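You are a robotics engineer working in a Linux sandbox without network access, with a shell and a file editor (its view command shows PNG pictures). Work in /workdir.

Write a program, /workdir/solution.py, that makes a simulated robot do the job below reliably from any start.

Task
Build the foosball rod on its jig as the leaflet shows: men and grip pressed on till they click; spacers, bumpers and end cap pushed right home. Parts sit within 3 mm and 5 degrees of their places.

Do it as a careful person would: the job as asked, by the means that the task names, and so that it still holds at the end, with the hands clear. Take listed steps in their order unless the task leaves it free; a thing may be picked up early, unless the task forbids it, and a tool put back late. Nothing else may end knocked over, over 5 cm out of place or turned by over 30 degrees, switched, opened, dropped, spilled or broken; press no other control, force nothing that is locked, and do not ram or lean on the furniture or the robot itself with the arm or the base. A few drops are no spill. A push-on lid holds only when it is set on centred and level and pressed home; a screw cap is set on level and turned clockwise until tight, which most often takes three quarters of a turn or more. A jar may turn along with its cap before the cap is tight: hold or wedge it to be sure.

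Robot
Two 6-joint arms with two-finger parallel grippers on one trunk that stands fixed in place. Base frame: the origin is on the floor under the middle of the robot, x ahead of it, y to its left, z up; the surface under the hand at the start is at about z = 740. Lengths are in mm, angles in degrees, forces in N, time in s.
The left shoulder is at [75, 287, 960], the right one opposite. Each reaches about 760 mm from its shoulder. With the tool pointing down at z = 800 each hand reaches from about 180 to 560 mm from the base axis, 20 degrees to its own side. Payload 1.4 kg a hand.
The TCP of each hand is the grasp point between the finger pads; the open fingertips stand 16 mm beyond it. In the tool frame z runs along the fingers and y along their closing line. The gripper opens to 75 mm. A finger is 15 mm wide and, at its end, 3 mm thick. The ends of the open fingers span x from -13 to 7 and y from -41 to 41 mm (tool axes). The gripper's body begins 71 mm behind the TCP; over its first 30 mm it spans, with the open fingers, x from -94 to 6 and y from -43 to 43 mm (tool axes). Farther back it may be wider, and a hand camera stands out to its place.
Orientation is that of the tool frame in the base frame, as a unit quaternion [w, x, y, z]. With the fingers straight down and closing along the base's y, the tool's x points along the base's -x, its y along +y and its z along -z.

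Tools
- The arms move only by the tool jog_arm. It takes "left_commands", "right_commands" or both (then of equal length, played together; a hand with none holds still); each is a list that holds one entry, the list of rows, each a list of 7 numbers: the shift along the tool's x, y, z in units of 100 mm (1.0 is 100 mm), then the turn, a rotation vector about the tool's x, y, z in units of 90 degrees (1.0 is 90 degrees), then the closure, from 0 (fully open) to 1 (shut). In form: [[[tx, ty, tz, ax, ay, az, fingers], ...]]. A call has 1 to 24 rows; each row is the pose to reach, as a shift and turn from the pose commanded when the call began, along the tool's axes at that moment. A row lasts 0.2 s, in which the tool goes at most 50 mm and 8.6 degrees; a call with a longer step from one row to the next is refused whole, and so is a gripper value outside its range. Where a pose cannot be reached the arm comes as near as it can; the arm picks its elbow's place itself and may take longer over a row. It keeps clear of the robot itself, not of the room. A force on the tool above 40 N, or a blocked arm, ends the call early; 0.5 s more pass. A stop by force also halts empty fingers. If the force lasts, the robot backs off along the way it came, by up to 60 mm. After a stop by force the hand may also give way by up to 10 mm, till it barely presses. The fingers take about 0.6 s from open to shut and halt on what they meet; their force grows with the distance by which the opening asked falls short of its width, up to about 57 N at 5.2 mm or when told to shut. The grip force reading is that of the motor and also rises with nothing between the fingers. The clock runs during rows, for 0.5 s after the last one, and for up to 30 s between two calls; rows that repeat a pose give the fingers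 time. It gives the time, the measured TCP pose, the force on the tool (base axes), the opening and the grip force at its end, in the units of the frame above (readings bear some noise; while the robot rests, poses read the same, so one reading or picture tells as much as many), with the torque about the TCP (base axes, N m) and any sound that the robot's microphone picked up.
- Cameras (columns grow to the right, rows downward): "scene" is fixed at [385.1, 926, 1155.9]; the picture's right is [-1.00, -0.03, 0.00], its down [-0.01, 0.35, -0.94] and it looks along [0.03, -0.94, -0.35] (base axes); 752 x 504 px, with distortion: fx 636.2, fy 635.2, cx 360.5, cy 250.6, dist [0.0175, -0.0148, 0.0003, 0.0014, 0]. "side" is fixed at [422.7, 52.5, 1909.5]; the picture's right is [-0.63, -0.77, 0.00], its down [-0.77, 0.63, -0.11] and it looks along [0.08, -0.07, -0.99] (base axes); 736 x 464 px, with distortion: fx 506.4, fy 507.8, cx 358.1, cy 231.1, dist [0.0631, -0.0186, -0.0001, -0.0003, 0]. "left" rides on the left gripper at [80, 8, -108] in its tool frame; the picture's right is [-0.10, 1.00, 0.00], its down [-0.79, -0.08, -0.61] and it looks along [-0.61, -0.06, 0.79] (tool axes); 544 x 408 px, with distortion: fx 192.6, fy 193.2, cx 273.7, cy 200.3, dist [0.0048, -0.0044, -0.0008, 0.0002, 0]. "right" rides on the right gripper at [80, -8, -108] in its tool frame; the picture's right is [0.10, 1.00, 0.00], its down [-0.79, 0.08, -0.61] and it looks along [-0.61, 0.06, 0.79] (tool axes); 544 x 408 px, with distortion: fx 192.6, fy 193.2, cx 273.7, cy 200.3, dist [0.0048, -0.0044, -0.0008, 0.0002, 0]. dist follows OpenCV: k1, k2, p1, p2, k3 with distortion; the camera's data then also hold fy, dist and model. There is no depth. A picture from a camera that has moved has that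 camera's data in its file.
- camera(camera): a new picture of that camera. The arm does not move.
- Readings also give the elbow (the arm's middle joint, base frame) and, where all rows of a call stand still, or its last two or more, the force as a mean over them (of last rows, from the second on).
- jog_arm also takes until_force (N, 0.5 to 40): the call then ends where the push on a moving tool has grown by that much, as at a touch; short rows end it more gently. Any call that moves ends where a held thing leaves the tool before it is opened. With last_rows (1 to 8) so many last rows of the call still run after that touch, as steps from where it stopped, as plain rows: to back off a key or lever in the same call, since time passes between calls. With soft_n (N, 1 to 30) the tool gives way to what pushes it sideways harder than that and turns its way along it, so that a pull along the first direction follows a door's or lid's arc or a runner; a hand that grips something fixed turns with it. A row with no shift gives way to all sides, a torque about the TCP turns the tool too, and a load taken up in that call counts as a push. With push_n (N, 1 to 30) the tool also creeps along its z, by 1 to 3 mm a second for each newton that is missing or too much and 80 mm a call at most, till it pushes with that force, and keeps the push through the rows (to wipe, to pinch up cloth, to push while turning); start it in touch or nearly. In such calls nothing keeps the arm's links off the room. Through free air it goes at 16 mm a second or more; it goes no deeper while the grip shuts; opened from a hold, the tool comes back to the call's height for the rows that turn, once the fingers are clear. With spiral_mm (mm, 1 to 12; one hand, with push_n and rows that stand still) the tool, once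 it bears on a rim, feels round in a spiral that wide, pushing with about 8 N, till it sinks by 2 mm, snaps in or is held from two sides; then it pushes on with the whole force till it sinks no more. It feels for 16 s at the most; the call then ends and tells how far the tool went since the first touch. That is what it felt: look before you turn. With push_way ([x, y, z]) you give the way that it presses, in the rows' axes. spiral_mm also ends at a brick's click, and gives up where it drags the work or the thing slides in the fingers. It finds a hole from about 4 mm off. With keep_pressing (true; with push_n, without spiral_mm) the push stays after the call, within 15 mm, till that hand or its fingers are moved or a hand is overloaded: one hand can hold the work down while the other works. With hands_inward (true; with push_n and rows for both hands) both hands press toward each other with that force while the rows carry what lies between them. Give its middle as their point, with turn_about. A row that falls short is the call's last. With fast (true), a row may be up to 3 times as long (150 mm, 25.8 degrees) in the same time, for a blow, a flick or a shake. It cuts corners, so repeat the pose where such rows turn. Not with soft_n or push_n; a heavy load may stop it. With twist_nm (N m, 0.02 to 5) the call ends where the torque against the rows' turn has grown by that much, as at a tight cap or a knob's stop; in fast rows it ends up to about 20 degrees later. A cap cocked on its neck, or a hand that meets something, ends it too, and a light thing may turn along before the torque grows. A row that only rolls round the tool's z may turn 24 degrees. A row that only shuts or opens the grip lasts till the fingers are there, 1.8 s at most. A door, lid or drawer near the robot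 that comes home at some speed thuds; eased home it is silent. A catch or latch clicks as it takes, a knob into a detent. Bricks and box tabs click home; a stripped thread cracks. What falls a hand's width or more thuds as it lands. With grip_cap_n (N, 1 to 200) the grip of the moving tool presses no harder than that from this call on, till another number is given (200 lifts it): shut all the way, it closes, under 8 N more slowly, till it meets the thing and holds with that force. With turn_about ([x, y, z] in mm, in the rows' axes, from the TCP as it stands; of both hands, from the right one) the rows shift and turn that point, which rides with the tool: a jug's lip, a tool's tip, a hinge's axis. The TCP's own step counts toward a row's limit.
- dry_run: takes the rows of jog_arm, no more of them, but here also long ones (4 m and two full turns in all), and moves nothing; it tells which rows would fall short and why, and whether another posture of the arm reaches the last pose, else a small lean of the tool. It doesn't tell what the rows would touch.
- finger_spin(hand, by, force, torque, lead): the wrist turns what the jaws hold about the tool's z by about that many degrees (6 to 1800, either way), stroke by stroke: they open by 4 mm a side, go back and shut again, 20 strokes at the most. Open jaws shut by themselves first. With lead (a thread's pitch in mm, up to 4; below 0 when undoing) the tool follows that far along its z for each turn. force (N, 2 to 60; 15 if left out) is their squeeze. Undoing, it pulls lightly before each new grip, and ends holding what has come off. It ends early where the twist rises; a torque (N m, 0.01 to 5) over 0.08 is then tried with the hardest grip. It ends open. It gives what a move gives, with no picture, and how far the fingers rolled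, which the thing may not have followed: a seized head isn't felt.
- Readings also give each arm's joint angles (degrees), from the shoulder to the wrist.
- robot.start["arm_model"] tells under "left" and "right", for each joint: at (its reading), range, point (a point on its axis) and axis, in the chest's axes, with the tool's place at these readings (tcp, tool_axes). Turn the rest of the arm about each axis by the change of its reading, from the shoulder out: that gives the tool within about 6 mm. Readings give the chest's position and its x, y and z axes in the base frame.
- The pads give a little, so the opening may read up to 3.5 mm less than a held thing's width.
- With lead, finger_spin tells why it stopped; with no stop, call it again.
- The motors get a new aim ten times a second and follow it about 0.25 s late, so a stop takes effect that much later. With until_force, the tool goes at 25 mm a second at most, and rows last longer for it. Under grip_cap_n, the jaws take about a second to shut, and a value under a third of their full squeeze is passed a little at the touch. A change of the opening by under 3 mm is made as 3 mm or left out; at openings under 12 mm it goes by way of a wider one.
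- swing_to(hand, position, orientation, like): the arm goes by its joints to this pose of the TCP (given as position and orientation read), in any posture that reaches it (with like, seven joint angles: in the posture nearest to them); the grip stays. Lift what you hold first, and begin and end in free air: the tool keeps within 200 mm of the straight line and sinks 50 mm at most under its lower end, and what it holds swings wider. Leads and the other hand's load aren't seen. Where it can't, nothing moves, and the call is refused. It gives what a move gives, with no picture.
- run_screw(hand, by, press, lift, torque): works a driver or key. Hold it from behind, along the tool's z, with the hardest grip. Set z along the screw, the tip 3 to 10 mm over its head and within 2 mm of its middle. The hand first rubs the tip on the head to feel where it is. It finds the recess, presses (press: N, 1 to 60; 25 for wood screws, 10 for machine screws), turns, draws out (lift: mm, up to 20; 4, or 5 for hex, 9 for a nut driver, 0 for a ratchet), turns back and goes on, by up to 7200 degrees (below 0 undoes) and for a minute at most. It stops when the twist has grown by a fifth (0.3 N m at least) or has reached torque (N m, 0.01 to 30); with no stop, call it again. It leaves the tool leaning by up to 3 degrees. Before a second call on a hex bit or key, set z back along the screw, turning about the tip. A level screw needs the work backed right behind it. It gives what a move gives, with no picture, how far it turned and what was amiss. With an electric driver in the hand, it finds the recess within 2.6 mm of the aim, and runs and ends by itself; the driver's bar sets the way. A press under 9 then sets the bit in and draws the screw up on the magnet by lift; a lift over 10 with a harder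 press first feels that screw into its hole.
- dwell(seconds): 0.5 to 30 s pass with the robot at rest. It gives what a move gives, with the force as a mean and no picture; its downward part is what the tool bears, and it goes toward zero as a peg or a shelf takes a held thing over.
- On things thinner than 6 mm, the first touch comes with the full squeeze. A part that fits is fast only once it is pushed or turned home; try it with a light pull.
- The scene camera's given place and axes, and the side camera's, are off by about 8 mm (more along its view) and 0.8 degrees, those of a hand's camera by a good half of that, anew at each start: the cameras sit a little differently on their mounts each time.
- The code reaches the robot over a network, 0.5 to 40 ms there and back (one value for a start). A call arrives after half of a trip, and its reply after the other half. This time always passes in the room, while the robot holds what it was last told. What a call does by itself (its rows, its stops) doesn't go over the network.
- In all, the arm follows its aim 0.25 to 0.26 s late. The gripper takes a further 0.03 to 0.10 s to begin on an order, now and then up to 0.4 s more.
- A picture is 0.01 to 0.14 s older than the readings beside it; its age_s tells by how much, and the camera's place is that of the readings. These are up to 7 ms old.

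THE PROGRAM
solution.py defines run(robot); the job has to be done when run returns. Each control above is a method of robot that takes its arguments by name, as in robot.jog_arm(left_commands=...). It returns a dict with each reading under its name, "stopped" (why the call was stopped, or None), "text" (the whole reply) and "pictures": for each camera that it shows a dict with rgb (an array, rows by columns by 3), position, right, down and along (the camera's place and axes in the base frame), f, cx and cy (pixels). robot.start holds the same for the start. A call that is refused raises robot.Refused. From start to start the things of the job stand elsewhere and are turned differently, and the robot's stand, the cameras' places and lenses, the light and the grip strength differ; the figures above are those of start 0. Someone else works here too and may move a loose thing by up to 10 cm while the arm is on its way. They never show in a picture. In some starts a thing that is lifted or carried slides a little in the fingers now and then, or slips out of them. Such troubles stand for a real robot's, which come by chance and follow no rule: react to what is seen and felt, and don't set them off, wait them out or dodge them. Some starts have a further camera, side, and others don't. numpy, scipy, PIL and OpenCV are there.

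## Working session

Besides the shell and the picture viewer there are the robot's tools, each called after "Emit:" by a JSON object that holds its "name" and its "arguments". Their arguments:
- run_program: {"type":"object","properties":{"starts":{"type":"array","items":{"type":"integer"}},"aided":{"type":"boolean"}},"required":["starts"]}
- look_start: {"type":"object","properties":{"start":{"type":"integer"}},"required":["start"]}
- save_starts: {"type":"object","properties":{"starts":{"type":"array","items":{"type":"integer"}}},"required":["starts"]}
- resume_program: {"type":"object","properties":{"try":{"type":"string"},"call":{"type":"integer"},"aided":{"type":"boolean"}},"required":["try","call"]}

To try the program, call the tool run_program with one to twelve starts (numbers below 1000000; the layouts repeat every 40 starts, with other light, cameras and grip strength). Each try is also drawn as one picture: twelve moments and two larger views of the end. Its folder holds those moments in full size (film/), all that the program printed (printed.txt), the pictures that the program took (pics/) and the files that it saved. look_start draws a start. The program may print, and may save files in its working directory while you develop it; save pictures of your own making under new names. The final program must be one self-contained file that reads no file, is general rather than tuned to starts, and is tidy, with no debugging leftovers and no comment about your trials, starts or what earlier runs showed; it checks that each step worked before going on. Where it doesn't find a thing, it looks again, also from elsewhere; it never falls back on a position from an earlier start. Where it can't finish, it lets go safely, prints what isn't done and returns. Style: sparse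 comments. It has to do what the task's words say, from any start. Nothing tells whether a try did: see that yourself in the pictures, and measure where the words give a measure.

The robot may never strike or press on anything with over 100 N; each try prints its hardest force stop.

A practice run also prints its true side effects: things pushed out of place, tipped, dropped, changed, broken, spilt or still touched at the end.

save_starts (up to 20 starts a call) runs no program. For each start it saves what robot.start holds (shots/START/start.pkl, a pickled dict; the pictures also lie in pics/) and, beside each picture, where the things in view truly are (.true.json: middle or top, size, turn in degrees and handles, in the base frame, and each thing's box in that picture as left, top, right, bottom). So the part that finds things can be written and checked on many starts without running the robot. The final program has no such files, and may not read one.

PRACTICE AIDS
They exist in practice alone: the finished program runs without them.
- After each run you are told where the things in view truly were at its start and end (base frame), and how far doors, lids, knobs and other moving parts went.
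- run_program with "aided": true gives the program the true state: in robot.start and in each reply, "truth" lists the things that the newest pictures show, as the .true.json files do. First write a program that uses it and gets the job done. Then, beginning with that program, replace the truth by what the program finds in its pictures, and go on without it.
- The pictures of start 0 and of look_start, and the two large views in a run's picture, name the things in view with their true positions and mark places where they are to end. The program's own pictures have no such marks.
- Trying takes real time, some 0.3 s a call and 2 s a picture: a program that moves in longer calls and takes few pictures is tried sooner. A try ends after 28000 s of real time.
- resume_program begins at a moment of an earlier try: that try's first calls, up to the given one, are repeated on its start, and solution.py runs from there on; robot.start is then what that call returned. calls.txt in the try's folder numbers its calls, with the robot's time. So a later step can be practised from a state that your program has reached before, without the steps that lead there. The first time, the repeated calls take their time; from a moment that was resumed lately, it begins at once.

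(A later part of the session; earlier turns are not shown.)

```bash
cd /workdir; cat src/h_steps.py | sed -n 330,545p
```

```text
        else:
            picks = np.where(G.final, self.picks(arm, thing), np.inf)
            start = ROD_END + thing.shape.half + 25
            options = [(*self.threading(arm, kind, as_gripped(kind, inv(G.tools[k])), start), k) for k in np.argsort(picks)[:24]]
            roll, cost, k = min(options, key=lambda o: o[1] + picks[o[2]])
            if cost + picks[k] > 6:
                return self.restage(thing, s)
            print(f"{kind} at {place(thing.pose).round()} {thing.pose[:3, 2].round(2)} {arm.name} grasp {k} cost {cost:.1f}")  #D
            # The rod's end alone doesn't tell its distance, so the hand first sights the jig from there.
            self.travel(arm, shifted(on_rod(s, start - 195, roll), EZ * 55) @ inv(as_gripped(kind, inv(G.tools[k]))), G.openings[k])
            shot = arm.view(), arm.q, arm.width
            self.pick(arm, thing, G.tools[k], G.openings[k])
            arm.locate(*shot, self.bodies(self.loose()), [])
            roll = self.thread(arm)
        home = goes_home(kind, arm.in_hand)
        done = self.drive(arm, HOMES[kind] if home else ROD_END - 40, home)
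        y = max(s * carry(arm.tool, place(arm.in_hand))[1], HOMES[kind])
        self.let_go(arm, -s * EY * 0.6)
        thing.pose = on_rod(s, y, roll)
        self.refind(thing, self.look(arm), spread((0.5, 4, 0.5), 1))
        y = s * thing.pose[1, 3]
        print("    left at", place(thing.pose).round(1), done)  #D
        thing.fitted = done and abs(y - HOMES[kind] + 1) < 3.4 + 0.3 * self.setbacks
        thing.pose = on_rod(s, y, 0)
        self.setbacks += home and not thing.fitted

    def line_up(self, arm, goal):
        """Brings the held tube's mouth to where it is at the goal. Returns the tool's pose for that, and the mouth in the hand."""
        thing, front = arm.held, EZ * arm.held.shape.half
        for _ in range(3):
            settle({arm: goal @ inv(arm.in_hand)}, (0.7, 1.5, 0.7), 3, carry(arm.in_hand, front))
            self.look(arm)
            miss = carry(thing.pose, front) - carry(goal, front)
            print("    before", miss.round(1), thing.pose[:3, 2].round(2))  #D
            if norm(miss[::2]) < 0.9:
                break
        return goal @ inv(arm.in_hand), carry(arm.in_hand, front)

    def tap(self, arm, touching):
        """Sets the held tube's mouth on the rod's end, as in that pose, and works it on. Returns where it bore if it didn't go."""
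        thing, s, t = arm.held, arm.s, np.arange(16)
        tool, mouth = self.line_up(arm, touching @ pose([0, 0, -4]))
        print("    TRUE", place(thing.pose), true_of(arm, thing.kind, place(thing.pose)))  #D
        for stage in range(3):
            landed = (t > 4) | (stage > 0)
            shifts = np.c_[1.5 * sin(t * 72) * landed, 1.5 * sin(t * 96) * landed, np.where(landed, 10, 2 * t + 2)]
            forces = np.interp(16 * stage + t, (10, 15, 31, 47), (0, 2.5, 5.5, 9))
            arm.follow([tool] * 16, np.outer(forces, -s * EY), arm.inch(shifts @ touching[:3, :3].T, mouth))
            self.still_held(arm)
            depth = ROD_END - s * carry(arm.tool, mouth)[1] - FLEX * max(s * arm.force[1], 0)
            print("    enter", forces[-1], round(depth, 1), arm.force, arm.width, true_of(arm, thing.kind, place(thing.pose)))  #D
            if depth > min(thing.shape.half + 5, 13):
                arm.stay()
                return None
            if stage == 0:
                bore = carry(arm.tool, mouth)
                print("    bore", carry(inv(on_rod(s, ROD_END, 0)), bore).round(1), carry(inv(touching), bore).round(1))  #D
        arm.follow([tool, *arm.way(shifted(tool, s * EY * (4 + depth)), 4)], s * EY * depth / 4)
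        return bore

    def thread(self, arm):
        """Feels the held tube onto the rod's end, each time where that is now likeliest to be. Returns the hand's roll."""
        thing, s = arm.held, arm.s
        roll, cost = self.threading(arm, thing.kind, arm.in_hand, ROD_END + thing.shape.half + 25)
        if abs(arm.in_hand[1, 2]) > 0.7 or not np.isfinite(cost):
            raise Trouble(f"the {NAMES[thing.kind]} sits badly in the hand")
        touching = on_rod(s, ROD_END + thing.shape.half, roll)
        self.travel(arm, touching @ pose([0, 0, -22]) @ inv(arm.in_hand))
        spots, drift = grid(np.arange(-7, 7.1, 0.5), np.arange(-4, 4.1, 0.5)), np.zeros(2)
        hope = 1 / (1 + norm((spots - [0.5, 0]) / [4, 3], axis=1) ** 2) ** 3
        for _ in range(12):
            aim = spots[hope.argmax()]
            self.look(arm, SLIP)
            print("TAP", aim, drift.round(1))  #D
            bore = self.tap(arm, touching @ pose([*(aim - drift), 0]))
            if bore is None:
                print("RESULT", carry(inv(touching), carry(arm.tool @ arm.in_hand, EZ * thing.shape.half)).round(1), True)  #D
                return roll
            bore = carry(inv(touching), bore)[:2]
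            hope *= 1 - 0.9 * np.exp(-0.5 * (norm(spots - bore, axis=1) / 1.3) ** 2)
            drift = np.clip(drift + 0.5 * (bore - aim), -3, 3)
        raise Trouble(f"the {NAMES[thing.kind]} doesn't go on the rod")

    def drive(self, arm, end, firmly):
        """Pushes the held tube along the rod to the end, and firmly against it. Tells whether that went as it should."""
        kind, s, centre = arm.held.kind, arm.s, place(arm.in_hand)
        # The rod guides the tube, so the hand keeps its own line.
        line, push, stroke = shifted(arm.tool, -EY * carry(arm.tool, centre)[1]), 0.0, 12

        def left():
            return s * carry(arm.tool, centre)[1] - end + FLEX * max(s * arm.force[1], 0)

        for _ in range(45):
            # A ring that sticks on the way is cocked, and comes free when it is taken anew.
            before = left()
            most = min(9 if before > 15 and kind != "grip" else PUSH[kind], arm.strength(arm.tool, EY))
            if before < (-12 if firmly else 5):
                break
            stroke = min(stroke, max(before, 5))
            goal = shifted(line, EY * (carry(arm.tool, centre)[1] - s * stroke))
            way = [*arm.way(goal, 8), *[goal] * (4 if push > 2 and before > 12 else 1)]
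            t = np.arange(len(way))[::-1]
            wobble = np.c_[sin(t * 90), 0 * t, sin(t * 120)] * 2 * (push > 2 and before > 12)
            # Leaning down a little keeps the men in their nests.
            reply = arm.follow(way, -push * (s * EY + 0.1 * EZ), arm.inch(wobble, centre), grip_cap_n=max(SQUEEZE[kind], 2.2 * push))
            print("    drive", round(push, 1), round(stroke), round(left(), 1), gap(arm.tool, goal)[[0, 2, 3, 4, 5]].round(1), arm.force, arm.width, true_of(arm, kind, carry(arm.tool, centre)))  #D
            self.still_held(arm)
            if clicked(reply) or reply["stopped"]:
                break
            if before - left() > stroke / 2 and before > 6:
                push, stroke = min(max(s * arm.force[1] - 1, 0), most), min(2 * stroke, 45)
            elif push > most - 0.5:
                break
            else:
                push, stroke = min(push + 3, most), 8
        goal = shifted(line, EY * (carry(arm.tool, centre)[1] + s * FLEX * max(s * arm.force[1], 0)))
        arm.follow([goal] * 2, -s * EY * 2 * firmly)
        return firmly and (kind != "grip" or clicked(reply))

    # -------- the whole

    def steps(self):
        """The leaflet's steps, each as its name, a test of whether it is done, and a piece of work toward that."""
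        def shells(kind):
            return f"the {kind} shells", lambda: not self.free_seats(kind), lambda: self.fit_shell(kind)

        def tube(kind, arm):
            return f"the {arm.name} {NAMES[kind]}", lambda: self.is_on(kind, arm), lambda: self.fit_tube(kind, arm)

        return [shells("plain"), ("the rod", lambda: self.rod.fitted, self.fit_rod), shells("striped"),
                *(tube(kind, arm) for kind in ("spacer", "bumper") for arm in self.arms), *(tube(ENDS[a.name], a) for a in self.arms),
                ("the last check", lambda: self.checked, self.check_seat)]

    def undone(self):
        return [(name, work) for name, done, work in self.steps() if not done()]

    def back_off(self):
        """After a trouble: puts down what is held and lifts the hands."""
        if self.arms[0].held is self.rod:
            self.release_rod()
        for arm in self.arms:
            arm.stay()
            arm.follow([arm.goal] * 4)
            if arm.held and arm.width < 0.6 * arm.span:
                self.things.remove(arm.held)
                arm.held = None
            if arm.held:
                arm.held.pose = arm.tool @ arm.in_hand
                if arm.held.kind in TUBES and arm.held.threaded(arm.s):
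                    self.let_go(arm)
                else:
                    self.set_aside(arm, arm.s)
            else:
                arm.grip(max(arm.opening, 40))
                arm.slide(shifted(arm.goal, upward(arm.goal) * 40))

    def build(self):
        upset, best = bool(self.missing()), 0
        for _ in range(80):
            if not self.undone():
                return
            checkpoint(self)  #D
            try:
                if upset:
                    self.back_off()
                    if self.setbacks > 1 and self.rod.fitted and not self.free_seats("striped"):
                        self.check_seat()
                    self.take_stock()
                    upset = False
                self.undone()[0][1]()
            except (Trouble, self.robot.Refused) as trouble:
                print(f"Trouble with {self.undone()[0][0]}: {trouble}.")
                upset, self.setbacks = True, self.setbacks + 1
            count = sum(t.fitted for t in [self.rod, *self.things])
            if count > best:
                best, self.setbacks = count, 0
            if self.setbacks > 6:
                return


def clicked(reply):
    return any(line.startswith("heard") and ("snap" in line or "click" in line) for line in reply["text"].splitlines())


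def in_nest(miss, slack):
    return norm(miss[:2]) < 4 and -2.5 < miss[2] < 1.6 + slack and norm(miss[3:5]) < 3.5 + slack and abs(miss[5]) < 4


def rod_is_in(miss, slack):
    return abs(miss[0]) < 2.5 + slack and abs(miss[1]) < 3 + slack and miss[2] + 4.2 * abs(miss[3]) < 2.3 + slack and abs(miss[4]) < 10


def goes_home(kind, in_hand):
    """Whether the hand, holding the tube like that, stays clear of the rod and the men all the way."""
    return not SHAPES[kind].bore or -6 < angle(*in_hand[::2, 2]) < 26


def run(robot):
    job = Job(robot)
    try:
        job.survey()
        job.build()
        if job.undone():
            job.back_off()
    except (Trouble, robot.Refused) as trouble:
        print(f"Stopped: {trouble}.")
    checkpoint(job)  #D
    if job.undone():
        print("Not done:", ", ".join(name for name, _ in job.undone()))
    for arm in job.arms:
        job.park(arm)
```

```bash
cd /workdir; cat src/g_job.py; cat src/e_plan.py
```

```text
# ---------------------------------------------------------------- seeing, moving and handling

SLIP = spread((3, 0.5, 4), (1, 10, 1))
NAMES = {"plain": "plain shell", "striped": "striped shell", "spacer": "spacer", "bumper": "bumper", "cap": "end cap", "grip": "grip"}
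SQUEEZE = {"spacer": 30, "bumper": 12, "cap": 12, "grip": 25}


class Cell:
    """The two arms, what is known of the things, and the skills that all steps share."""

    def __init__(self, robot):
        self.robot, self.arms = robot, [Arm(robot, name) for name in SIDE]
        self.things, self.rod = [], Thing("rod", ROD_REST)
        self.setbacks, self.checked, self.rng = 0, False, np.random.default_rng(0)

    @property
    def laden(self):
        """Whether the rod's shape stands for the men and all else on it, as it does while they are out of place."""
        return self.rod.shape is not ROD

    def loose(self, kind=None):
        return [t for t in self.things if not t.fitted and kind in (None, t.kind)]

    def bodies(self, but=()):
        things, held = self.loose() if self.laden else self.things, [arm.held for arm in self.arms]
        return [(JIG, np.eye(4)), *(t.body for t in [self.rod, *things] if t not in but and t not in held)]

    def relief(self, *but):
        return Relief(self.bodies(but))

    def picks(self, arm, thing):
        """The cost of each grasp on the thing, shuffled a little after setbacks so that others get a turn."""
        G = GRASPS[thing.kind]
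        whim = self.rng.random(len(G.costs)) * 0.25 * min(self.setbacks, 4)
        return access(arm, thing.pose @ G.tools, self.relief(thing), G.openings) + G.costs + whim

    # -------- seeing

    def check_hold(self, arm, view, wide):
        """Sees how the held thing sits: near where it was taken, or else within the wide prior."""
        thing, shape = arm.held, arm.held.shape
        if thing.kind in TUBES and shape.material[0] == BLACK and abs(arm.taken[1, 2]) < 0.7:
            shape = tube_shape(*TUBES[thing.kind], squash=min(1, arm.width / 2 / shape.radius))
        narrow = spread((0.5, 0.2, 1.3), (0.3, 2, 0.3)) if thing.kind in TUBES else spread((1.2, 0.5, 1.2), (1, 3, 1))
        view.pose, view.hand = arm.mount, hand_bodies(np.eye(4), arm.width)

        def trial(M, cov, doubt, seek=True, share=1):
            fit = Fit([view], [(shape, M)], PIVOT, cov * share, most=500, seek=seek)
            return fit.score - doubt * (1 + share * fit.surprise ** 2 / 5), fit, M

        trials = [trial(arm.taken, narrow, 0, False), trial(arm.in_hand, narrow, 0.02, False), trial(arm.taken, narrow, 0.03)]
        if wide is not None or max(t[0] for t in trials) < 0.3:
            trials += [trial(arm.in_hand, SLIP if wide is None else wide, 0.09, share=share) for share in (0.25, 1)]
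        _, fit, M = max(trials, key=lambda t: t[0])
        print(f"    in hand {[t[1] for t in trials].index(fit)} {fit.score:.2f} {fit.count} {fit.x.round(1)}", *(f"{t[1].score:.2f}" for t in trials))  #D
        thing.score = fit.score
        if fit.score > 0.3:
            arm.in_hand = fit.move @ M
            if fit is not trials[0][1] or fit.surprise > 2.5:
                arm.taken = arm.in_hand

    def look(self, arm, wide=None):
        """Takes a picture, and from it how the held thing sits and where the hand is."""
        view = arm.view()
        if arm.held and arm.held is not self.rod:
            self.still_held(arm)
            self.check_hold(arm, view, wide)
        loose = self.loose() + [self.rod] * (self.rod.pose is not ROD_REST and not self.rod.fitted)
        fit = arm.locate(view, arm.q, arm.width, self.bodies(loose), [t.body for t in loose if t is not arm.held])
        print(f"    look {arm.name} {fit.score:.2f} {fit.count} {fit.x.round(1)} sd {np.sqrt(np.diag(fit.cov))[:3].round(2)}")  #D
        if arm.held and arm.held is not self.rod:
            arm.held.pose = arm.tool @ arm.in_hand
        return view

    def still_held(self, arm):
        if arm.held and arm.width < 0.6 * arm.span:
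            thing, arm.held = arm.held, None
            self.lose(thing, "slipped out of the hand")

    def lose(self, thing, why):
        self.things.remove(thing)
        raise Trouble(f"the {NAMES[thing.kind]} {why}")

    def refind(self, thing, view, slack):
        fit = best_fit([view], [thing.body], thing.middle, slack, self.bodies([thing]))
        print(f"    refind {fit.score:.2f} {fit.count} {fit.x.round(1)}")  #D
        if fit.score < 0.24:
            self.lose(thing, "isn't where it was expected")
        thing.pose = fit.move @ thing.pose
        if thing.kind in TUBES and thing.pose[2, 3] < 38:
            thing.pose = at_rest(thing.kind, thing.pose)

    def survey(self):
        """Finds the jig, how each arm errs, and the loose parts."""
        jig = find_jig(View(self.robot.start["pictures"]["scene"]))[0]
        print("jig", place(jig).round())  #D
        views = []
        for arm in self.arms:
            arm.base = inv(jig)
            arm.stay()
        for arm in self.arms:
            shots = []
            for y, opening in ((110, 75), (290, 30), (440, 55)):
                self.travel(arm, viewpoint(arm, np.array([-105, y * arm.s, 0]), 320, self.relief()), opening)
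                shots.append((arm.view(), arm.q, arm.width))
                arm.find_fingers(shots[-1][0], arm.width)
            print("mount", gap(arm.mount, arm.told_mount).round(1))  #D
            for shot in shots + shots[:1]:
                fit = arm.locate(*shot, self.bodies(), [])
                print(f"    survey {arm.name} {fit.score:.2f} {fit.count} {fit.x.round(1)}")  #D
            views += [shot[0] for shot in shots]
            arm.stay()
        self.list_parts(views)

    def missing(self):
        kinds = ["plain", "striped"] * 5 + ["spacer", "bumper"] * 2 + ["cap", "grip"]
        for thing in self.things:
            if thing.kind in kinds:
                kinds.remove(thing.kind)
        return kinds

    def views_of(self, arm, point, distance, yaws=(0, -30, 30)):
        """A picture of that place, or none if the camera can't get there."""
        M = viewpoint(arm, np.array(point, float), distance, self.relief(), yaws)
        if M is None:
            return []
        self.travel(arm, M, 75)
        return [self.look(arm)]

    def list_parts(self, views):
        """Keeps the things that the views show in their places and finds the rest, the doubtful ones from near by."""
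        for thing in self.loose() if self.rod.fitted or self.laden else self.things[:]:
            best = best_views(views, carry(thing.pose, thing.shape.hull))
            fit = Fit(best, [thing.body], thing.middle, spread(1, 1), self.bodies([thing]), most=200, seek=False)
            if fit.score < 0.35:
                print(f"   gone {thing.kind} {place(thing.pose).round()} {fit.score:.2f}")  #D
                self.things.remove(thing)
        for arm in self.arms if self.rod.fitted else []:
            kind = next((kind for kind in ("spacer", "bumper", ENDS[arm.name]) if not self.is_on(kind, arm)), None)
            if kind in self.missing():
                near = [view for y in (300, 420) for view in self.views_of(arm, (0, y * arm.s, AXIS), 170)]
                self.things += filter(None, [find_threaded(kind, arm.s, near, self.bodies())])
        doubtful = [t for t in self.add_missing(views) if t.kind in TUBES or t.score < 0.53 or not t.flat]
        spots = np.array([t.middle for t in doubtful])
        while len(spots):
            near = norm(spots - spots[0], axis=1) < 105
            point, spots = spots[near].mean(0), spots[~near]
            for yaw in (-80, 0, 80):
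                views += self.views_of(self.arms[int(point[1] < 0)], point, 190, np.array([1, 0.6]) * yaw * np.sign(point[1]))
        if doubtful:
            self.things = [t for t in self.things if t not in doubtful]
            self.add_missing(views)
        print("missing", self.missing())  #D

    def add_missing(self, views):
        count = len(self.things)
        for find in (find_shells, find_tubes):
            self.things += find(self.missing(), views, self.bodies())
        return self.things[count:]

    def is_on(self, kind, arm):
        return any(t.kind == kind and t.fitted and t.threaded(arm.s) for t in self.things)

    def take_stock(self):
        """Looks over the loose parts anew, and from more places while some are missing."""
        views = []
        for x, distance, ys in ((-105, 320, (110, 290, 440)), (20, 260, (80, 260, 430)), (-150, 220, (70, 230, 390, 520))):
            for arm, y in itertools.product(self.arms, ys):
                views += self.views_of(arm, (x, y * arm.s, 0), distance)
            self.list_parts(views)
            if not self.missing():
                return

    # -------- moving

    def park(self, arm):
        home = arm.base @ pose([270, 390 * arm.s, 960], DOWN)
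        if norm(place(home) - place(arm.goal)) > 30:
            arm.trim = np.zeros(6)
            arm.follow(route(arm, home, self.relief()))

    def travel(self, arm, M, opening=None):
        for other in self.arms:
            if other is not arm and arm.s * (M[1, 3] - other.goal[1, 3]) < 330:
                self.park(other)
        path = route(arm, M, self.relief())
        if opening is not None:
            arm.opening = opening
        arm.trim = np.zeros(6)
        if arm.follow(path)["stopped"]:
            self.still_held(arm)
            raise Trouble("the hand was stopped on its way")
        print("    travel", gap(arm.tool, M).round(1))  #D
        # A miss in free air tells how far the robot's commanded pose has strayed from the one kept here.
        share = 1 if norm(gap(arm.tool, M) * [1, 1, 1, 3, 3, 3]) > 9 else 0.3
        arm.aim = links(joints(arm.aim, arm.s)[0] + (arm.q - arm.asked) * share, arm.s)[-1]

    def take(self, arm, thing, grasp, opening):
        """Comes down on the thing, watching it, and shuts the jaws."""
        slack = spread((3, 3, 1), 6) if thing.kind in TUBES else spread((3, 3, 0.7), (1, 1, 3)) if thing.flat else spread((3, 3, 2), 3)
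        if thing.kind in TUBES and thing.threaded(arm.s):
            slack = spread((0.3, 3, 0.3), 0.3)
        tool = thing.pose @ grasp
        up = upward(tool)
        self.travel(arm, shifted(tool @ pose([0, 0, -25]), up * 35), opening)
        self.refind(thing, self.look(arm), slack)
        arm.slide(shifted(thing.pose @ grasp, up * 18), 20)
        self.refind(thing, self.look(arm), slack / 2)
        tool = thing.pose @ grasp
        settle({arm: shifted(tool, up * 18)}, (1.2, 1.2, 4), 2)
        arm.slide(tool, 6)
        settle({arm: tool}, (1.5, 2, 1.5), 2)
        arm.shut(SQUEEZE.get(thing.kind, 200))
        print("    gripped", arm.width, 0, gap(arm.tool, tool).round(1))  #D
        if arm.width < 6:
            self.lose(thing, "wasn't between the jaws")
        arm.held, arm.trim, M = thing, np.zeros(6), inv(arm.tool) @ thing.pose
        if thing.kind in ("spacer", "bumper") and arm.width < 2 * thing.shape.half + 1:
            M = pose(place(M), rx(90))
        arm.in_hand = arm.taken = as_gripped(thing.kind, M)

    def pick(self, arm, thing, grasp, opening):
        self.take(arm, thing, grasp, opening)
        arm.slide(shifted(arm.goal, EZ * 30))
        if thing.kind in TUBES:
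            self.look(arm, spread((2, 1, 2), (2, 6, 2)))
            return
        skew = angle(np.abs(grasp[1:3, 1]).max(), abs(grasp[0, 1]))
        self.look(arm, spread((2 + skew / 10, 1 + skew / 20, 2), (2, 6, 2 + skew * 0.4)))
        if thing.score < 0.3:
            arm.slide(shifted(arm.goal, -EZ * 30), 6)
            self.lose(self.let_go(arm), "can't be made out in the hand")

    def let_go(self, arm, force=None):
        """Opens the jaws, at rest or leaning on with a slight force, and draws the hand away."""
        thing = arm.held
        thing.pose = arm.tool @ arm.in_hand
        if force is None:
            arm.stay()
        arm.follow([arm.goal] * 2, ORIGIN if force is None else force)
        wide = 2 * thing.shape.radius if thing.kind in TUBES and abs(arm.in_hand[1, 2]) < 0.7 else arm.width
        arm.grip(wide + 9)
        arm.held, up = None, upward(arm.goal)
        arm.follow([*arm.way(shifted(arm.goal, up * 22), 7)[:-1], *[shifted(arm.goal @ pose([0, 0, -15]), up * 35)] * 2])
        return thing

    def put_down(self, arm, spot):
        self.travel(arm, shifted(spot @ inv(arm.in_hand), EZ * 20))
        self.look(arm, SLIP)
        if arm.held.kind in TUBES:
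            settle({arm: shifted(spot @ inv(arm.in_hand), EZ * 12)}, (1.5, 1.5, 4), 2)
        arm.slide(shifted(spot @ inv(arm.in_hand), -EZ * 4), 6)
        thing, slack = self.let_go(arm), spread((3, 3, 1.5), (3, 3, 4))
        if thing.kind not in TUBES:
            thing.pose, slack = laid_flat(thing.kind, thing.pose), spread((4, 4, 0.7), (1, 1, 5))
        aslant = thing.kind not in TUBES and spot[2, 2] < cos(10)
        for view in self.views_of(arm, thing.middle, 200) if aslant else [self.look(arm)]:
            self.refind(thing, view, slack * (1 + 3 * aslant))


# ---------------------------------------------------------------- room for the hand

PIVOT = np.array([0, 0, 9.0])  # where the pads bear on a held thing


def skin(corners, step):
    """Points on the faces of an axis-parallel box."""
    low, high = corners.min(0), corners.max(0)
    points = grid(*(np.linspace(a, b, int((b - a) / step) + 2) for a, b in zip(low, high)))
    return points[((points == low) | (points == high)).any(1)]


def finger_points(width):
    z, share, s, outer = grid((16, 13, 9, 4, -2, -9, -17, -27, -37, -47, -58), np.linspace(0, 1, 7), (-1, 1), (0, 1)).T
    back, thick = -6.2 - 1.19 * (16 - z), 1.7 + 0.275 * (16 - z)
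    return np.c_[7 + share * (back - 7), s * (width / 2 + outer * thick), z]


def body_points(width):
    wide = max(43, width / 2 + 27)
    return np.r_[skin(box(-94, 7, -wide, wide, -101, -62), 22), skin(box(68, 94, -20, 20, -122, -95), 14),
                 skin(box(-80, -8, -35, 35, -200, -120), 45)]


class Relief:
    """The heights of the table and what stands on it, on a millimetre grid, with the leaflet as a slope behind the jig."""

    CORNER = np.array([-400, -760])

    def __init__(self, bodies):
        self.top, self.maps = np.zeros((1520, 760), np.float32), {}
        self.top[:, :TABLE_EDGE - 3 - self.CORNER[0]] = -200
        for p in sorted((carry(M, p) for shape, M in bodies for p in shape.parts), key=lambda p: p[:, 2].max()):
            outline = cv2.convexHull(np.round((p[:, :2] - self.CORNER) * 8).astype(np.int32))
            cv2.fillConvexPoly(self.top, outline, float(p[:, 2].max()), shift=3)
        behind = self.top[360:-360, 145 - self.CORNER[0]:]
        behind[:] = np.maximum(behind, np.minimum(np.arange(behind.shape[1]) * 2.2, 330))

    def clearance(self, points, margin):
        """How far the lowest of the points is over whatever lies within margin mm of it."""
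        if margin not in self.maps:
            form = cv2.MORPH_ELLIPSE if margin < 5 else cv2.MORPH_RECT
            self.maps[margin] = cv2.dilate(self.top, cv2.getStructuringElement(form, (2 * margin + 1,) * 2))
        x, y = (np.clip(points[..., k] - self.CORNER[k] + 0.5, 0, self.top.shape[1 - k] - 1).astype(np.int32) for k in (0, 1))
        return (points[..., 2] - self.maps[margin][y, x]).min(-1)

    def crowding(self, tools, width):
        """A cost that grows as the hand at each pose nears other things and is infinite where it would hit them."""
        fingers, body = carry(tools, finger_points(width)), carry(tools, body_points(width))
        return (np.where((self.clearance(fingers, 0) < -0.5) | (self.clearance(body, 8) < 4), np.inf, 0)
                + 0.8 * (self.clearance(fingers, 2) < -0.5) + 0.2 * (self.clearance(fingers, 4) < -0.5))


def tool_at(tip, lean, yaw=0, tilt=0):
    """Tool poses with the middle of the fingertips at tip, leaning away from the camera, tilted sideways and turned."""
    return pose(tip, rz(yaw) @ rx(tilt) @ ry(-np.asarray(lean, float)) @ DOWN) @ pose([-0.4, 0, -16])


def upward(tool):
    """The steepest way that keeps the jaws on either side of what is between them."""
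    return unit(EZ - tool[:3, 1] * tool[2, 1])


def access(arm, tools, relief, openings):
    """The cost of bringing the open hand down to each pose."""
    cost = np.where(place(tools @ arm.mount)[..., 2] > 0, arm.strain(tools), np.inf)
    good = np.isfinite(cost)
    if good.any():
        cost[good] += arm.strain(shifted(tools[good], EZ * 40))
    openings = np.broadcast_to(openings, cost.shape)
    for opening in np.unique(openings):
        good = np.isfinite(cost) & (openings == opening)
        if good.any():
            cost[good] += relief.crowding(tools[good], opening)
    return cost


class Grasps:
    """Ways to take a thing: tool poses in its frame, costs, openings, and which of them suit its fitting."""

    def __init__(self, *families):
        columns = zip(*([tools, *np.broadcast_arrays(*rest, tools[:, 0, 0])[:3]] for tools, *rest in families))
        self.tools, self.costs, self.openings, self.final = map(np.concatenate, columns)


def shell_grasps(kind):
    """Best across the torso with the camera over the foot, clear of walls and rod; else askew, by legs or foot, or from another side."""
    floor = MIDDLES[kind][2] - 7
    lean = np.array([0, 6, 12, 20, 28, 35, 41, 46, 50, 54, 58])
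    x = -1 + 0 * lean if kind == "plain" else np.interp(lean, (0, 35, 50), (-18, -11.5, -10.5))
    tips = np.c_[x, 0 * x, floor + (1.5 if kind == "plain" else 2.5) + 6.6 * sin(lean)]
    families = [(tool_at(tips, lean), np.abs(lean - 20) / 100 + extra, opening, True) for opening, extra in ((44, 0), (37, 0.5))]
    for roll, x, width, extra in ((0, -4, 30, 0.1), (0, -36, 20, 0.8), (0, -66, 22, 1.6), (180, -4, 30, 0.6), (180, 8, 30, 0.6),
                                  (180, -66, 22, 1), (90, -4, 14, 0.6), (-90, -4, 14, 0.6)):
        for skew in (0, 20, 35, 50):
            lean, yaw, way = grid((-35, -20, -10, 0, 12, 25, 36, 45, 50), (0, 180), {-skew, skew}).T
            tips = np.c_[x + 0 * lean, 0 * lean, floor + 1.5 + 6.6 * np.abs(sin(lean))]
            opening = min(75, round((width + 16 * sin(skew)) / cos(skew) + 11))
            tools = twist(np.r_[ORIGIN, roll * EX], MIDDLES[kind]) @ tool_at(tips, lean, yaw + way)
            families.append((tools, np.abs(lean - 10) / 100 + extra + skew / 15, opening, False))
    return Grasps(*families)


def tube_grasps(kind):
    """Across the sides, at a slant to the axis that is small for fitting; else, for a ring, by its faces."""
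    shape, ways = SHAPES[kind], []
    for slant, lead, cost in ((10, 0.4, 0), (0, 0.4, 0.1), (20, 0.4, 0.1), (-15, 0.4, 1), (30, 0.4, 1), (40, 0.2, 1.2), (50, 0.2, 1.5),
                              (40, 0.7, 1.6), (50, 0.7, 1.9), (70, 0.2, 3), (90, 0.2, 3), (70, 0.9, 3.3), (90, 0.9, 3.3)):
        tip = pose([-7 * cos(slant), 0, shape.half * (1 - lead) - 6.6 * cos(slant)], ry(slant - 90))
        ways.append((tip, cost, 2 * shape.radius, slant <= 50))
        ways.append((rx(180) @ tip, cost + 0.5 * (not shape.bore), 2 * shape.radius, slant <= (50 if shape.bore else 10)))
    if shape.bore:
        ways += [(rx(flip) @ pose([-2, 0, 0], ry(-90) @ rz(90)), 3, 2 * shape.half, False) for flip in (0, 180)]
    return Grasps(*((rz(np.arange(0, 360, 15)) @ tip @ pose([-0.4, 0, -16]), cost + tight, round(width + room), suits)
                    for tip, cost, width, suits in ways for room, tight in ((14, 0), (7, 0.5))))


def as_gripped(kind, M):
    """How a thing at M in the tool's frame lies once the jaws have squared it; a tube's mouth leads and its x points to the hand."""
    if kind in MIDDLES:
        across = M[:3, 1 + np.abs(M[1, 1:3]).argmax()]
        axis = np.cross(across, EY * np.sign(across[1]))
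        M = twist(np.r_[ORIGIN, unit(axis) * np.degrees(np.arcsin(norm(axis)))], PIVOT) @ M
        return shifted(M, -EY * carry(M, MIDDLES[kind])[1])
    axis = M[:3, 2]
    if abs(axis[1]) > 0.7:
        return pose(place(M) * [1, 0, 1], np.c_[-EZ, -EX, EY])
    axis = unit(axis * [1, 0, 1])
    if SHAPES[kind].bore and axis[0] + 0.3 * axis[2] < 0:
        axis = -axis
    y = EY if axis[0] + 0.3 * axis[2] > 0 else -EY
    return pose(place(M) * [1, 0, 1], np.c_[np.cross(y, axis), y, axis])


def on_rod(s, y, roll):
    """Poses of a tube on that side of the rod, its z inward and its x leaning from upright toward the robot."""
    return pose(np.multiply.outer(y, s * EY) + AXIS * EZ, ry(-np.asarray(roll, float)) @ pose(R=np.c_[EZ, -s * EX, -s * EY]))


GRASPS = {kind: tube_grasps(kind) if kind in TUBES else shell_grasps(kind) for kind in SHAPES if kind != "rod"}
BARE = Relief([])


def hand_points(arm):
    """Points on the hand and what it holds, in the tool's frame."""
    points = [finger_points(max(arm.width, arm.opening))[::3], body_points(75)]
    return np.vstack(points + ([carry(arm.in_hand, arm.held.shape.hull)] if arm.held else []))


def route(arm, M, relief):
    """Poses that lead up, across and down to M, high enough to pass over everything."""
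    here, points = arm.goal, hand_points(arm)
    # Round things bounce and roll away if they fall, so they are carried low and slowly.
    pace, room = (22, 13) if arm.held and arm.held.kind in TUBES else (40, 22)
    qa, qb = arm.solve(here)[0], arm.solve(M)[0]
    count = int(max(norm(place(M) - place(here)), np.abs(qb - qa).max() * 5.7) / pace) + 2
    share = (0.5 - 0.5 * cos(np.arange(count + 1) * 180 / count)) * 0.4 + np.linspace(0, 0.6, count + 1)
    path = pose(place(here) + np.outer(share, place(M) - place(here)), arm.model(qa + np.outer(share, qb - qa), arm.errors))
    lack = room - relief.clearance(carry(path, points), 16)
    if lack.max() > 0:
        path[:, 2, 3] = np.maximum(path[:, 2, 3], (path[:, 2, 3] + lack)[lack > 0].max())
    up, down = (int(d / 22 + 0.8) for d in (path[0, 2, 3] - here[2, 3], path[-1, 2, 3] - M[2, 3]))
    return [*(between(here, path[0], up) if up else []), *path, *([path[-1], *between(path[-1], M, down)] if down else []), M, M]


def viewpoint(arm, point, distance, relief, yaws=(0, -30, 30)):
    """A tool pose whose camera sees the point from as steeply above as the arm allows."""
    lean, yaw, far = grid(np.arange(-15, 46, 7.5), yaws, (1, 1.2)).T
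    R = rz(yaw) @ ry(-lean) @ DOWN
    sight = R[:, :3, :3] @ arm.mount[:3, :3] @ unit(np.array([0, -0.33, 1]))
    tools = pose(point - sight * (distance * far)[:, None] - R[:, :3, :3] @ place(arm.mount), R)
    cost = arm.strain(tools) + np.abs(lean) / 40 + np.abs(yaw - yaws[0]) / 150 + (far - 1) * 3
    cost[relief.clearance(carry(tools, hand_points(arm)), 16) < 15] = np.inf
    return tools[cost.argmin()] if np.isfinite(cost.min()) else None
```

```bash
cd /workdir; cat src/c_shapes.py src/d_arm.py
```

```text
# ---------------------------------------------------------------- the things, in the jig's frame
# Its origin is on the table under the middle nest; x points to the men's heads and y along the rod.

TABLE_EDGE = -246
NESTS = np.arange(-240.0, 241, 120)
AXIS = 47.4
ROD_END = 465.0
ROD_REST = pose([84, 0, 30])
ENDS = {"left": "cap", "right": "grip"}
HOMES = {"spacer": 260, "bumper": 275, "cap": 456, "grip": 441.5}
CRADLES = {"spacer": (-185, 365, 28.6), "bumper": (-185, 420, 29), "cap": (-121, 395, 28.2), "grip": (-121, 395, 30.6)}


def jig_shape():
    parts = [box(-85.1, 49.1, -279.8, 279.8, 0, 11.1), box(74.3, 93.7, -288, 288, 0, 4)]
    screws = [(x, y, 11.4) for x in (-70.4, 34.4) for y in (-180, 180)]
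    for y in NESTS:
        nest = [box(-21.2, 19.1, -14.9, 14.9, 11, 33.4), box(-72, -60.3, -10.9, 10.9, 11, 40.2),
                box(-24.1, -21.2, -19, 19, 11, 36.5), box(19.1, 21.9, -19, 19, 11, 36.5)]
        nest += [box(*x, s * 16.2, s * 19, 11, 36.5) for x in ((-21.2, -12.7), (12.1, 19.1)) for s in (-1, 1)]
        parts += [p + [0, y, 0] for p in nest]
    for s in (-1, 1):
        parts.append(box(-197.3, -110.6, s * 350.3, s * 439.8, 0, 3.3))
        screws += [(-155.4, s * y, 3.6) for y in (365, 425)]
        for t in (-1, 1):
            parts += [box(84 + t * 7.7, 84 + t * 19.4, s * 288, s * 312, 0, 30.4),
                      box(-185 + t * 8, -185 + t * 10.5, s * 356.5, s * 373.5, 3.3, 17.6),
                      box(-185 + t * 8, -185 + t * 10.5, s * 406.3, s * 433.7, 3.3, 17.6),
                      box(-121 + t * 7, -121 + t * 9.5, 379, 411, 3.3, 17.6) if s > 0 else
                      box(-121 + t * 7.5, -121 + t * 10, -438.5, -351, 3.3, 16.3)]
    return Shape([(p, WOOD) for p in parts], [(circle(3.3, 0, 12) + at, EZ, STEEL) for at in screws])


def rod_shape():
    parts = [(carry(rx(-90), cylinder(7.95, y, y + 155)), STEEL) for y in np.arange(-ROD_END, ROD_END, 155)]
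    pin = np.r_[cylinder(2, -10.5, 10.5, 12), cylinder(0.8, -12.5, 12.5, 12)]
    return Shape(parts + [(pin + [0, y, 0], BLACK) for y in NESTS])


def shell_shape(striped):
    """Half a man, lying as it is fitted, with its origin where the rod's axis will pass."""
    arc = [(8.27 * cos(a), -8.27 * sin(a)) for a in (0, 30, 60, 90)]
    sections = []
    for s, end in ((-1, -20.05), (1, 18.2)):
        sections.append([(end, 0), (s * 8.27, 0), (s * 8.27, -14), (end, -14)])
        sections += [[(s * x0, z0), (s * x1, z1), (s * x1, -14), (s * x0, -14)] for (x0, z0), (x1, z1) in zip(arc, arc[1:])]
    parts = [np.array([(x, y, z) for x, z in section for y in (-15.07, 15.07)]) for section in sections]
    head = np.vstack([circle(cos(e), -sin(e), 20) for e in (0, 22, 45, 67)] + [-EZ])
    parts += [np.r_[grid([-20.05], (-11.8, 11.8), (-8.8, 0)), grid([-55.6], (-7.4, 7.4), (-5.5, 0))],
              box(-75.8, -55.6, -10.8, 10.8, -6.3, 0), box(18.2, 24, -5.1, 5.1, -4.6, 0), head * [10.7, 10.7, 8.5] + [29.9, 0, 0]]
    marks = [(circle(2.5, -8, 12), EZ, BLACK), (circle(2.5, -14, 12)[::-1], -EZ, BLACK)]
    if striped:
        marks += [(grid(x, (-13.9, 13.9), [-14])[[0, 1, 3, 2]], -EZ, WHITE) for x in ((-15.2, -7.6), (6.75, 14.4))]
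    M = rx(180 * striped)
    return Shape([(carry(M, p), RED) for p in parts], [(carry(M, p), carry(M, n), m) for p, n, m in marks])


def tube_shape(radius, half, material, bore=0, back=0.0, front=0.0, squash=1.0):
    """A ring or sleeve with its mouth toward z, chamfered at the back and the front and squashed along its y."""
    outer = np.array([circle(radius - back, -half), circle(radius, back - half), circle(radius, half - front), circle(radius - front, half)])
    inner = cylinder(bore, -half, half).reshape(2, 24, 3)
    parts = [np.r_[outer[:, np.arange(k, k + 3) % 24].reshape(-1, 3), inner[:, [k, (k + 2) % 24]].reshape(-1, 3)]
             for k in range(0, 24, 2)] if bore else [outer.reshape(-1, 3)]
    shape = Shape([(p * [1, squash, 1], material) for p in parts])
    shape.radius, shape.half, shape.bore = radius, half, bore
    return shape


JIG, ROD = jig_shape(), rod_shape()
TUBES = {"spacer": (13.5, 5, WHITE, 8.5), "bumper": (13.6, 10, BLACK, 8.3, 1.2, 1.2),
         "cap": (12.4, 13, BLACK, 0, 2.2), "grip": (16.1, 57, BLACK, 0, 3.5)}
SHAPES = {"rod": ROD, "plain": shell_shape(False), "striped": shell_shape(True), **{k: tube_shape(*v) for k, v in TUBES.items()}}
FOOT, HEAD = -75.8, 40.6
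MIDDLES = {"plain": np.array([-17.6, 0, -7]), "striped": np.array([-17.6, 0, 7])}

# Sections of a finger in the tool's frame: z, x of its back edge, thickness.
SECTIONS = np.array([[16, -6.2, 1.7], [-13, -27.2, 7], [-48, -48, 21.6]])


def finger_shape(s):
    cuts = [np.array([(7, 0.2, z), (x, 0.2, z), (7, t, z), (x, t if z > 0 else t / 2, z)]) * [1, s, 1] for z, x, t in SECTIONS]
    return Shape([(np.r_[a, b], FINGER) for a, b in zip(cuts, cuts[1:])])


FINGERS = {s: finger_shape(s) for s in (-1, 1)}
SLIDER = Shape([(box(-70, 7, -14, 14, -75, -48), FINGER)])
PALM = Shape([(box(-94, 7, -43, 43, -101, -65), FINGER)])


def hand_bodies(M, width):
    """The two fingers, then the rest of the gripper."""
    return ([(FINGERS[s], M @ pose([0, s * width / 2, 0])) for s in (-1, 1)]
            + [(SLIDER, M @ pose([0, s * (width / 2 + 13.5), 0])) for s in (-1, 1)] + [(PALM, M)])


# ---------------------------------------------------------------- one arm

# Base shift and tilt, joint offsets, joint sag, tool error, and the error that is left at this posture.
ARM_ERRORS = np.r_[25, 25, 15, 0.7, 0.7, 1.5, 1, 1, 1, 3, 3, 3, 0, 0.2, 0.3, 0.6, 0.3, 0.3,
                   1.2, 1.2, 1.2, 0.5, 0.5, 0.5, 0.9, 0.9, 0.9, 0.15, 0.15, 0.15]
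STIFFNESS = np.array([80, 80, 80, 10, 10, 10])  # N m a radian
LAG = np.array([0.1, 0.38, 0.06, 0.06, 0.2, 0.1])  # degrees that friction holds each joint back


def between(A, B, count):
    """Poses on the straight way from A to B, without A."""
    return nudged(A, np.outer(np.arange(1, count + 1) / count, gap(B, A)))


class Arm:
    """Moves a hand in the jig's frame, through a model of its readings' errors that pictures keep up to date."""

    def __init__(self, robot, name):
        self.robot, self.name, self.s = robot, name, SIDE[name]
        self.base, self.errors, self.cov = np.eye(4), np.zeros(30), np.diag(ARM_ERRORS ** 2)
        self.read(robot.start)
        self.aim, self.seen_at = self.reading, self.q
        self.opening, self.span, self.load = self.width, 0.0, 0.0
        self.held = self.taken = self.in_hand = None
        self.stay()
        self.told_mount = inv(self.reading) @ View(robot.start["pictures"][name]).pose
        self.mount, self.mount_cov = self.told_mount, spread(4, 0.45)

    def read(self, reply):
        w, *xyz = reply[self.name + "_orientation"]
        self.reading = pose(reply[self.name + "_position"], Rotation.from_quat([*xyz, w]).as_matrix())
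        self.width = reply[self.name + "_gripper_width"]
        self.force = self.base[:3, :3] @ reply.get(self.name + "_mean force", reply[self.name + "_ft_force"])

    @property
    def q(self):
        return joints(self.reading, self.s)[0]

    @property
    def tool(self):
        return self.model(self.q, self.errors)

    @property
    def outward(self):
        """The level direction from the shoulder to the hand."""
        return unit((place(self.goal) - carry(self.base, [60, 300 * self.s, 960])) * [1, 1, 0])

    def sag(self, q):
        """The lever of the hand's weight about each joint."""
        frames = links(q, self.s)
        levers = carry(frames[-1], [-40, 0, -90])[..., None, :] - np.stack([place(F) for F in frames[:6]], -2)
        return (np.cross(EZ, levers) * joint_axes(frames, self.s)).sum(-1) / 150

    def ends(self, x):
        return self.base @ twist(x[..., :6], np.array([60, 300 * self.s, 960])), twist(x[..., 18:24], ORIGIN)

    def model(self, q, x):
        base, tip = self.ends(x)
        return nudged(base @ links(q + x[..., 6:12] + x[..., 12:18] * self.sag(q), self.s)[-1] @ tip, x[..., 24:])

    def solve(self, M):
        """The joint readings at which the tool is truly at M, and the reach to spare."""
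        base, tip = self.ends(self.errors)
        q, spare = joints(inv(base) @ nudged(M, -self.errors[24:]) @ inv(tip), self.s)
        q = q - self.errors[6:12]
        return q - self.errors[12:18] * self.sag(q), spare

    def strain(self, M):
        """A cost that grows near the arm's limits and is infinite beyond them."""
        q, spare = self.solve(M)
        room = np.minimum(q - LIMITS[:, 0], LIMITS[:, 1] - q).min(-1)
        return np.where((room > 0) & (spare > 6), 8 / (spare + 1e-3) + 1 / (room + 1), np.inf)

    # -------- sight

    def view(self):
        view = View(self.robot.camera(camera=self.name)["pictures"][self.name])
        self.reading = view.pose @ inv(self.told_mount)
        return view

    def find_fingers(self, view, width):
        view.pose, bodies = self.mount, hand_bodies(np.eye(4), width)
        fit = Fit([view], bodies[:2], ORIGIN, self.mount_cov, bodies[2:])
        if fit.score > 0.35:
            self.mount, self.mount_cov = inv(fit.move) @ self.mount, fit.cov + spread(0.3, 0.05)

    def pose_view(self, view, q, width):
        tool = self.model(q, self.errors)
        view.pose, view.hand = tool @ self.mount, hand_bodies(tool, width)
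        return tool

    def locate(self, view, q, width, landmarks, others):
        """Corrects the model by how the landmarks lie in a picture taken at the joint readings q."""
        keep = np.r_[np.ones(24), np.full(6, 0.9 * np.exp(-norm(q - self.seen_at) / 25))]
        self.errors, self.seen_at = self.errors * keep, q
        self.cov = self.cov * np.outer(keep, keep) + np.diag(ARM_ERRORS ** 2 * (1 - keep ** 2))
        tool = self.pose_view(view, q, width)
        H = gap(tool, self.model(q, self.errors + np.eye(30) * 0.01)).T / 0.01
        S = H @ self.cov @ H.T
        fit = Fit([view], landmarks, place(tool), S * 1.5, riders=others)
        if fit.score > 0.3:
            gain = self.cov @ H.T @ np.linalg.inv(S)
            for _ in range(3):
                self.errors = self.errors + gain @ gap(self.model(q, self.errors), inv(fit.move) @ tool)
            self.cov = self.cov - gain @ (S - fit.cov / 1.5) @ gain.T
            self.pose_view(view, q, width)
        return fit

    # -------- motion

    def give(self, q, force):
        """How far beyond q the soft joints have to be sent for the tool to press with that force."""
        frames = links(q, self.s)
        point = place(self.in_hand) if self.held and self.held.kind != "rod" else ORIGIN
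        levers = carry(frames[-1], point)[..., None, :] - np.stack([place(F) for F in frames[:6]], -2)
        force = np.asarray(force, float) @ self.base[:3, :3]
        return np.degrees((np.cross(levers, force[..., None, :]) * joint_axes(frames, self.s)).sum(-1) / 1000 / STIFFNESS)

    def strength(self, M, way):
        """The force that way with which the tool can press at M before the arm counts as blocked."""
        return 16.3 / np.abs(self.give(self.solve(M)[0], way)).max(-1)

    def orders(self, poses, force=ORIGIN):
        """The joint angles to ask for on the way through the poses."""
        q = np.clip(self.solve(np.array(poses))[0], *(LIMITS + [-1, 1]).T)
        leads = []
        for step in np.diff(np.r_[[self.asked], q], axis=0):
            self.heading = np.clip(self.heading + step / 0.15, -1, 1)
            leads.append(self.heading * LAG)
        self.goal, self.asked = poses[-1], q[-1]
        return q + leads + self.give(q, force + EZ * self.load) + self.trim

    def inch(self, shifts, point=ORIGIN):
        """Changes of the joint angles that shift a point of the tool a little without the shoulder, which sticks most."""
        tip, q = pose(point), self.q
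        J = gap(self.model(q + np.eye(6) * 0.01, self.errors) @ tip, self.tool @ tip).T * [[100], [100], [100], [120], [120], [120]]
        return shifts @ np.linalg.solve(J.T @ J + np.diag([0.1, 900, 0.1, 0.1, 0.1, 0.1]), J[:3].T).T

    def way(self, M, step=12):
        """Poses on the straight way from where the hand was last sent to M."""
        d = gap(M, self.goal)
        return [*between(self.goal, M, int(max(norm(d[:3]) / step, norm(d[3:]) / 6)) + 1), M]

    def follow(self, poses, force=ORIGIN, wobble=0, **options):
        return play({self: self.orders(poses, force) + wobble}, **options)

    def slide(self, M, step=12, force=ORIGIN):
        return self.follow(self.way(M, step), force)

    def grip(self, opening, force=200):
        return grip([self], opening, force)

    def shut(self, force):
        """Shuts the jaws, waits till they rest and notes the span of what they hold."""
        for _ in range(5):
            self.span = self.width
            self.grip(0, force)
            if abs(self.width - self.span) < 0.5:
                break

    def stay(self):
        """Takes the place where the hand is as the one where it should be."""
        self.goal, self.asked, self.heading, self.trim = self.tool, self.q, np.zeros(6), np.zeros(6)


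def play(tracks, **options):
    """Plays joint angles, as many for each arm, as rows. Returns the last reply."""
    arms = list(tracks)
    rows, last = [], np.array([arm.aim for arm in arms])
    for aims in np.stack([links(np.array(tracks[arm]), arm.s)[-1] for arm in arms], 1):
        step = gap(aims, last)
        count = int(max(norm(step[:, :3], axis=1).max() / 47, norm(step[:, 3:], axis=1).max() / 8.3)) + 1
        rows += [nudged(last, step * (k + 1) / count) for k in range(count)]
        last = aims
    for i in range(0, len(rows), 24):
        commands = {}
        for k, arm in enumerate(arms):
            steps = inv(arm.aim) @ np.array(rows[i:i + 24])[:, k]
            closure = np.full(len(steps), np.clip(1 - arm.opening / 75, 0, 1))
            commands[arm.name + "_commands"] = [np.c_[place(steps) / 100, rotvec(steps) / 90, closure].tolist()]
        reply = arms[0].robot.jog_arm(**commands, **options)
        for arm, aim in zip(arms, rows[i:i + 24][-1]):
            arm.read(reply)
            arm.aim = aim
            if reply["stopped"]:
                arm.aim = arm.reading
                arm.stay()
        if reply["stopped"]:
            print("  STOP", reply["stopped"][:150])  #D
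            break
    return reply


def grip(arms, opening, force=200):
    for arm in arms:
        arm.opening = opening
    return play({arm: [joints(arm.aim, arm.s)[0]] for arm in arms}, grip_cap_n=force)


def move(goals, step=12, force=ORIGIN):
    """Takes the hands straight to their goals, in step with each other."""
    count = max(len(arm.way(M, step)) for arm, M in goals.items()) - 1
    return play({arm: arm.orders([*between(arm.goal, M, count), M], force) for arm, M in goals.items()})


def settle(goals, within, tries=4, point=ORIGIN):
    """Edges the hands on till that point of each is within so many mm, along each axis, of where its goal has it."""
    if max(norm(gap(M, arm.goal) * [1, 1, 1, 3, 3, 3]) for arm, M in goals.items()) > 5:
        move(goals, 6)
    for arm, M in goals.items():
        q = arm.solve(M)[0]
        arm.goal, arm.asked, arm.trim = M, q, arm.trim + arm.asked - q
    for k in range(tries + 1):
        misses = np.array([carry(M, point) - carry(arm.tool, point) for arm, M in goals.items()])
        if k == tries or norm(misses / within, axis=1).max() < 1:
            break
        for arm, miss in zip(goals, misses):
            arm.trim = np.clip(arm.trim + arm.inch(np.clip(miss, -5, 5) * (0.8 if k == 0 else 0.6), point), -5, 5)
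        play({arm: arm.orders([M]) for arm, M in goals.items()})
    print("    settle", k, misses.round(1).tolist())  #D
    if np.abs(misses).max() > 14:
        raise Trouble("the hand doesn't get where it should")
```

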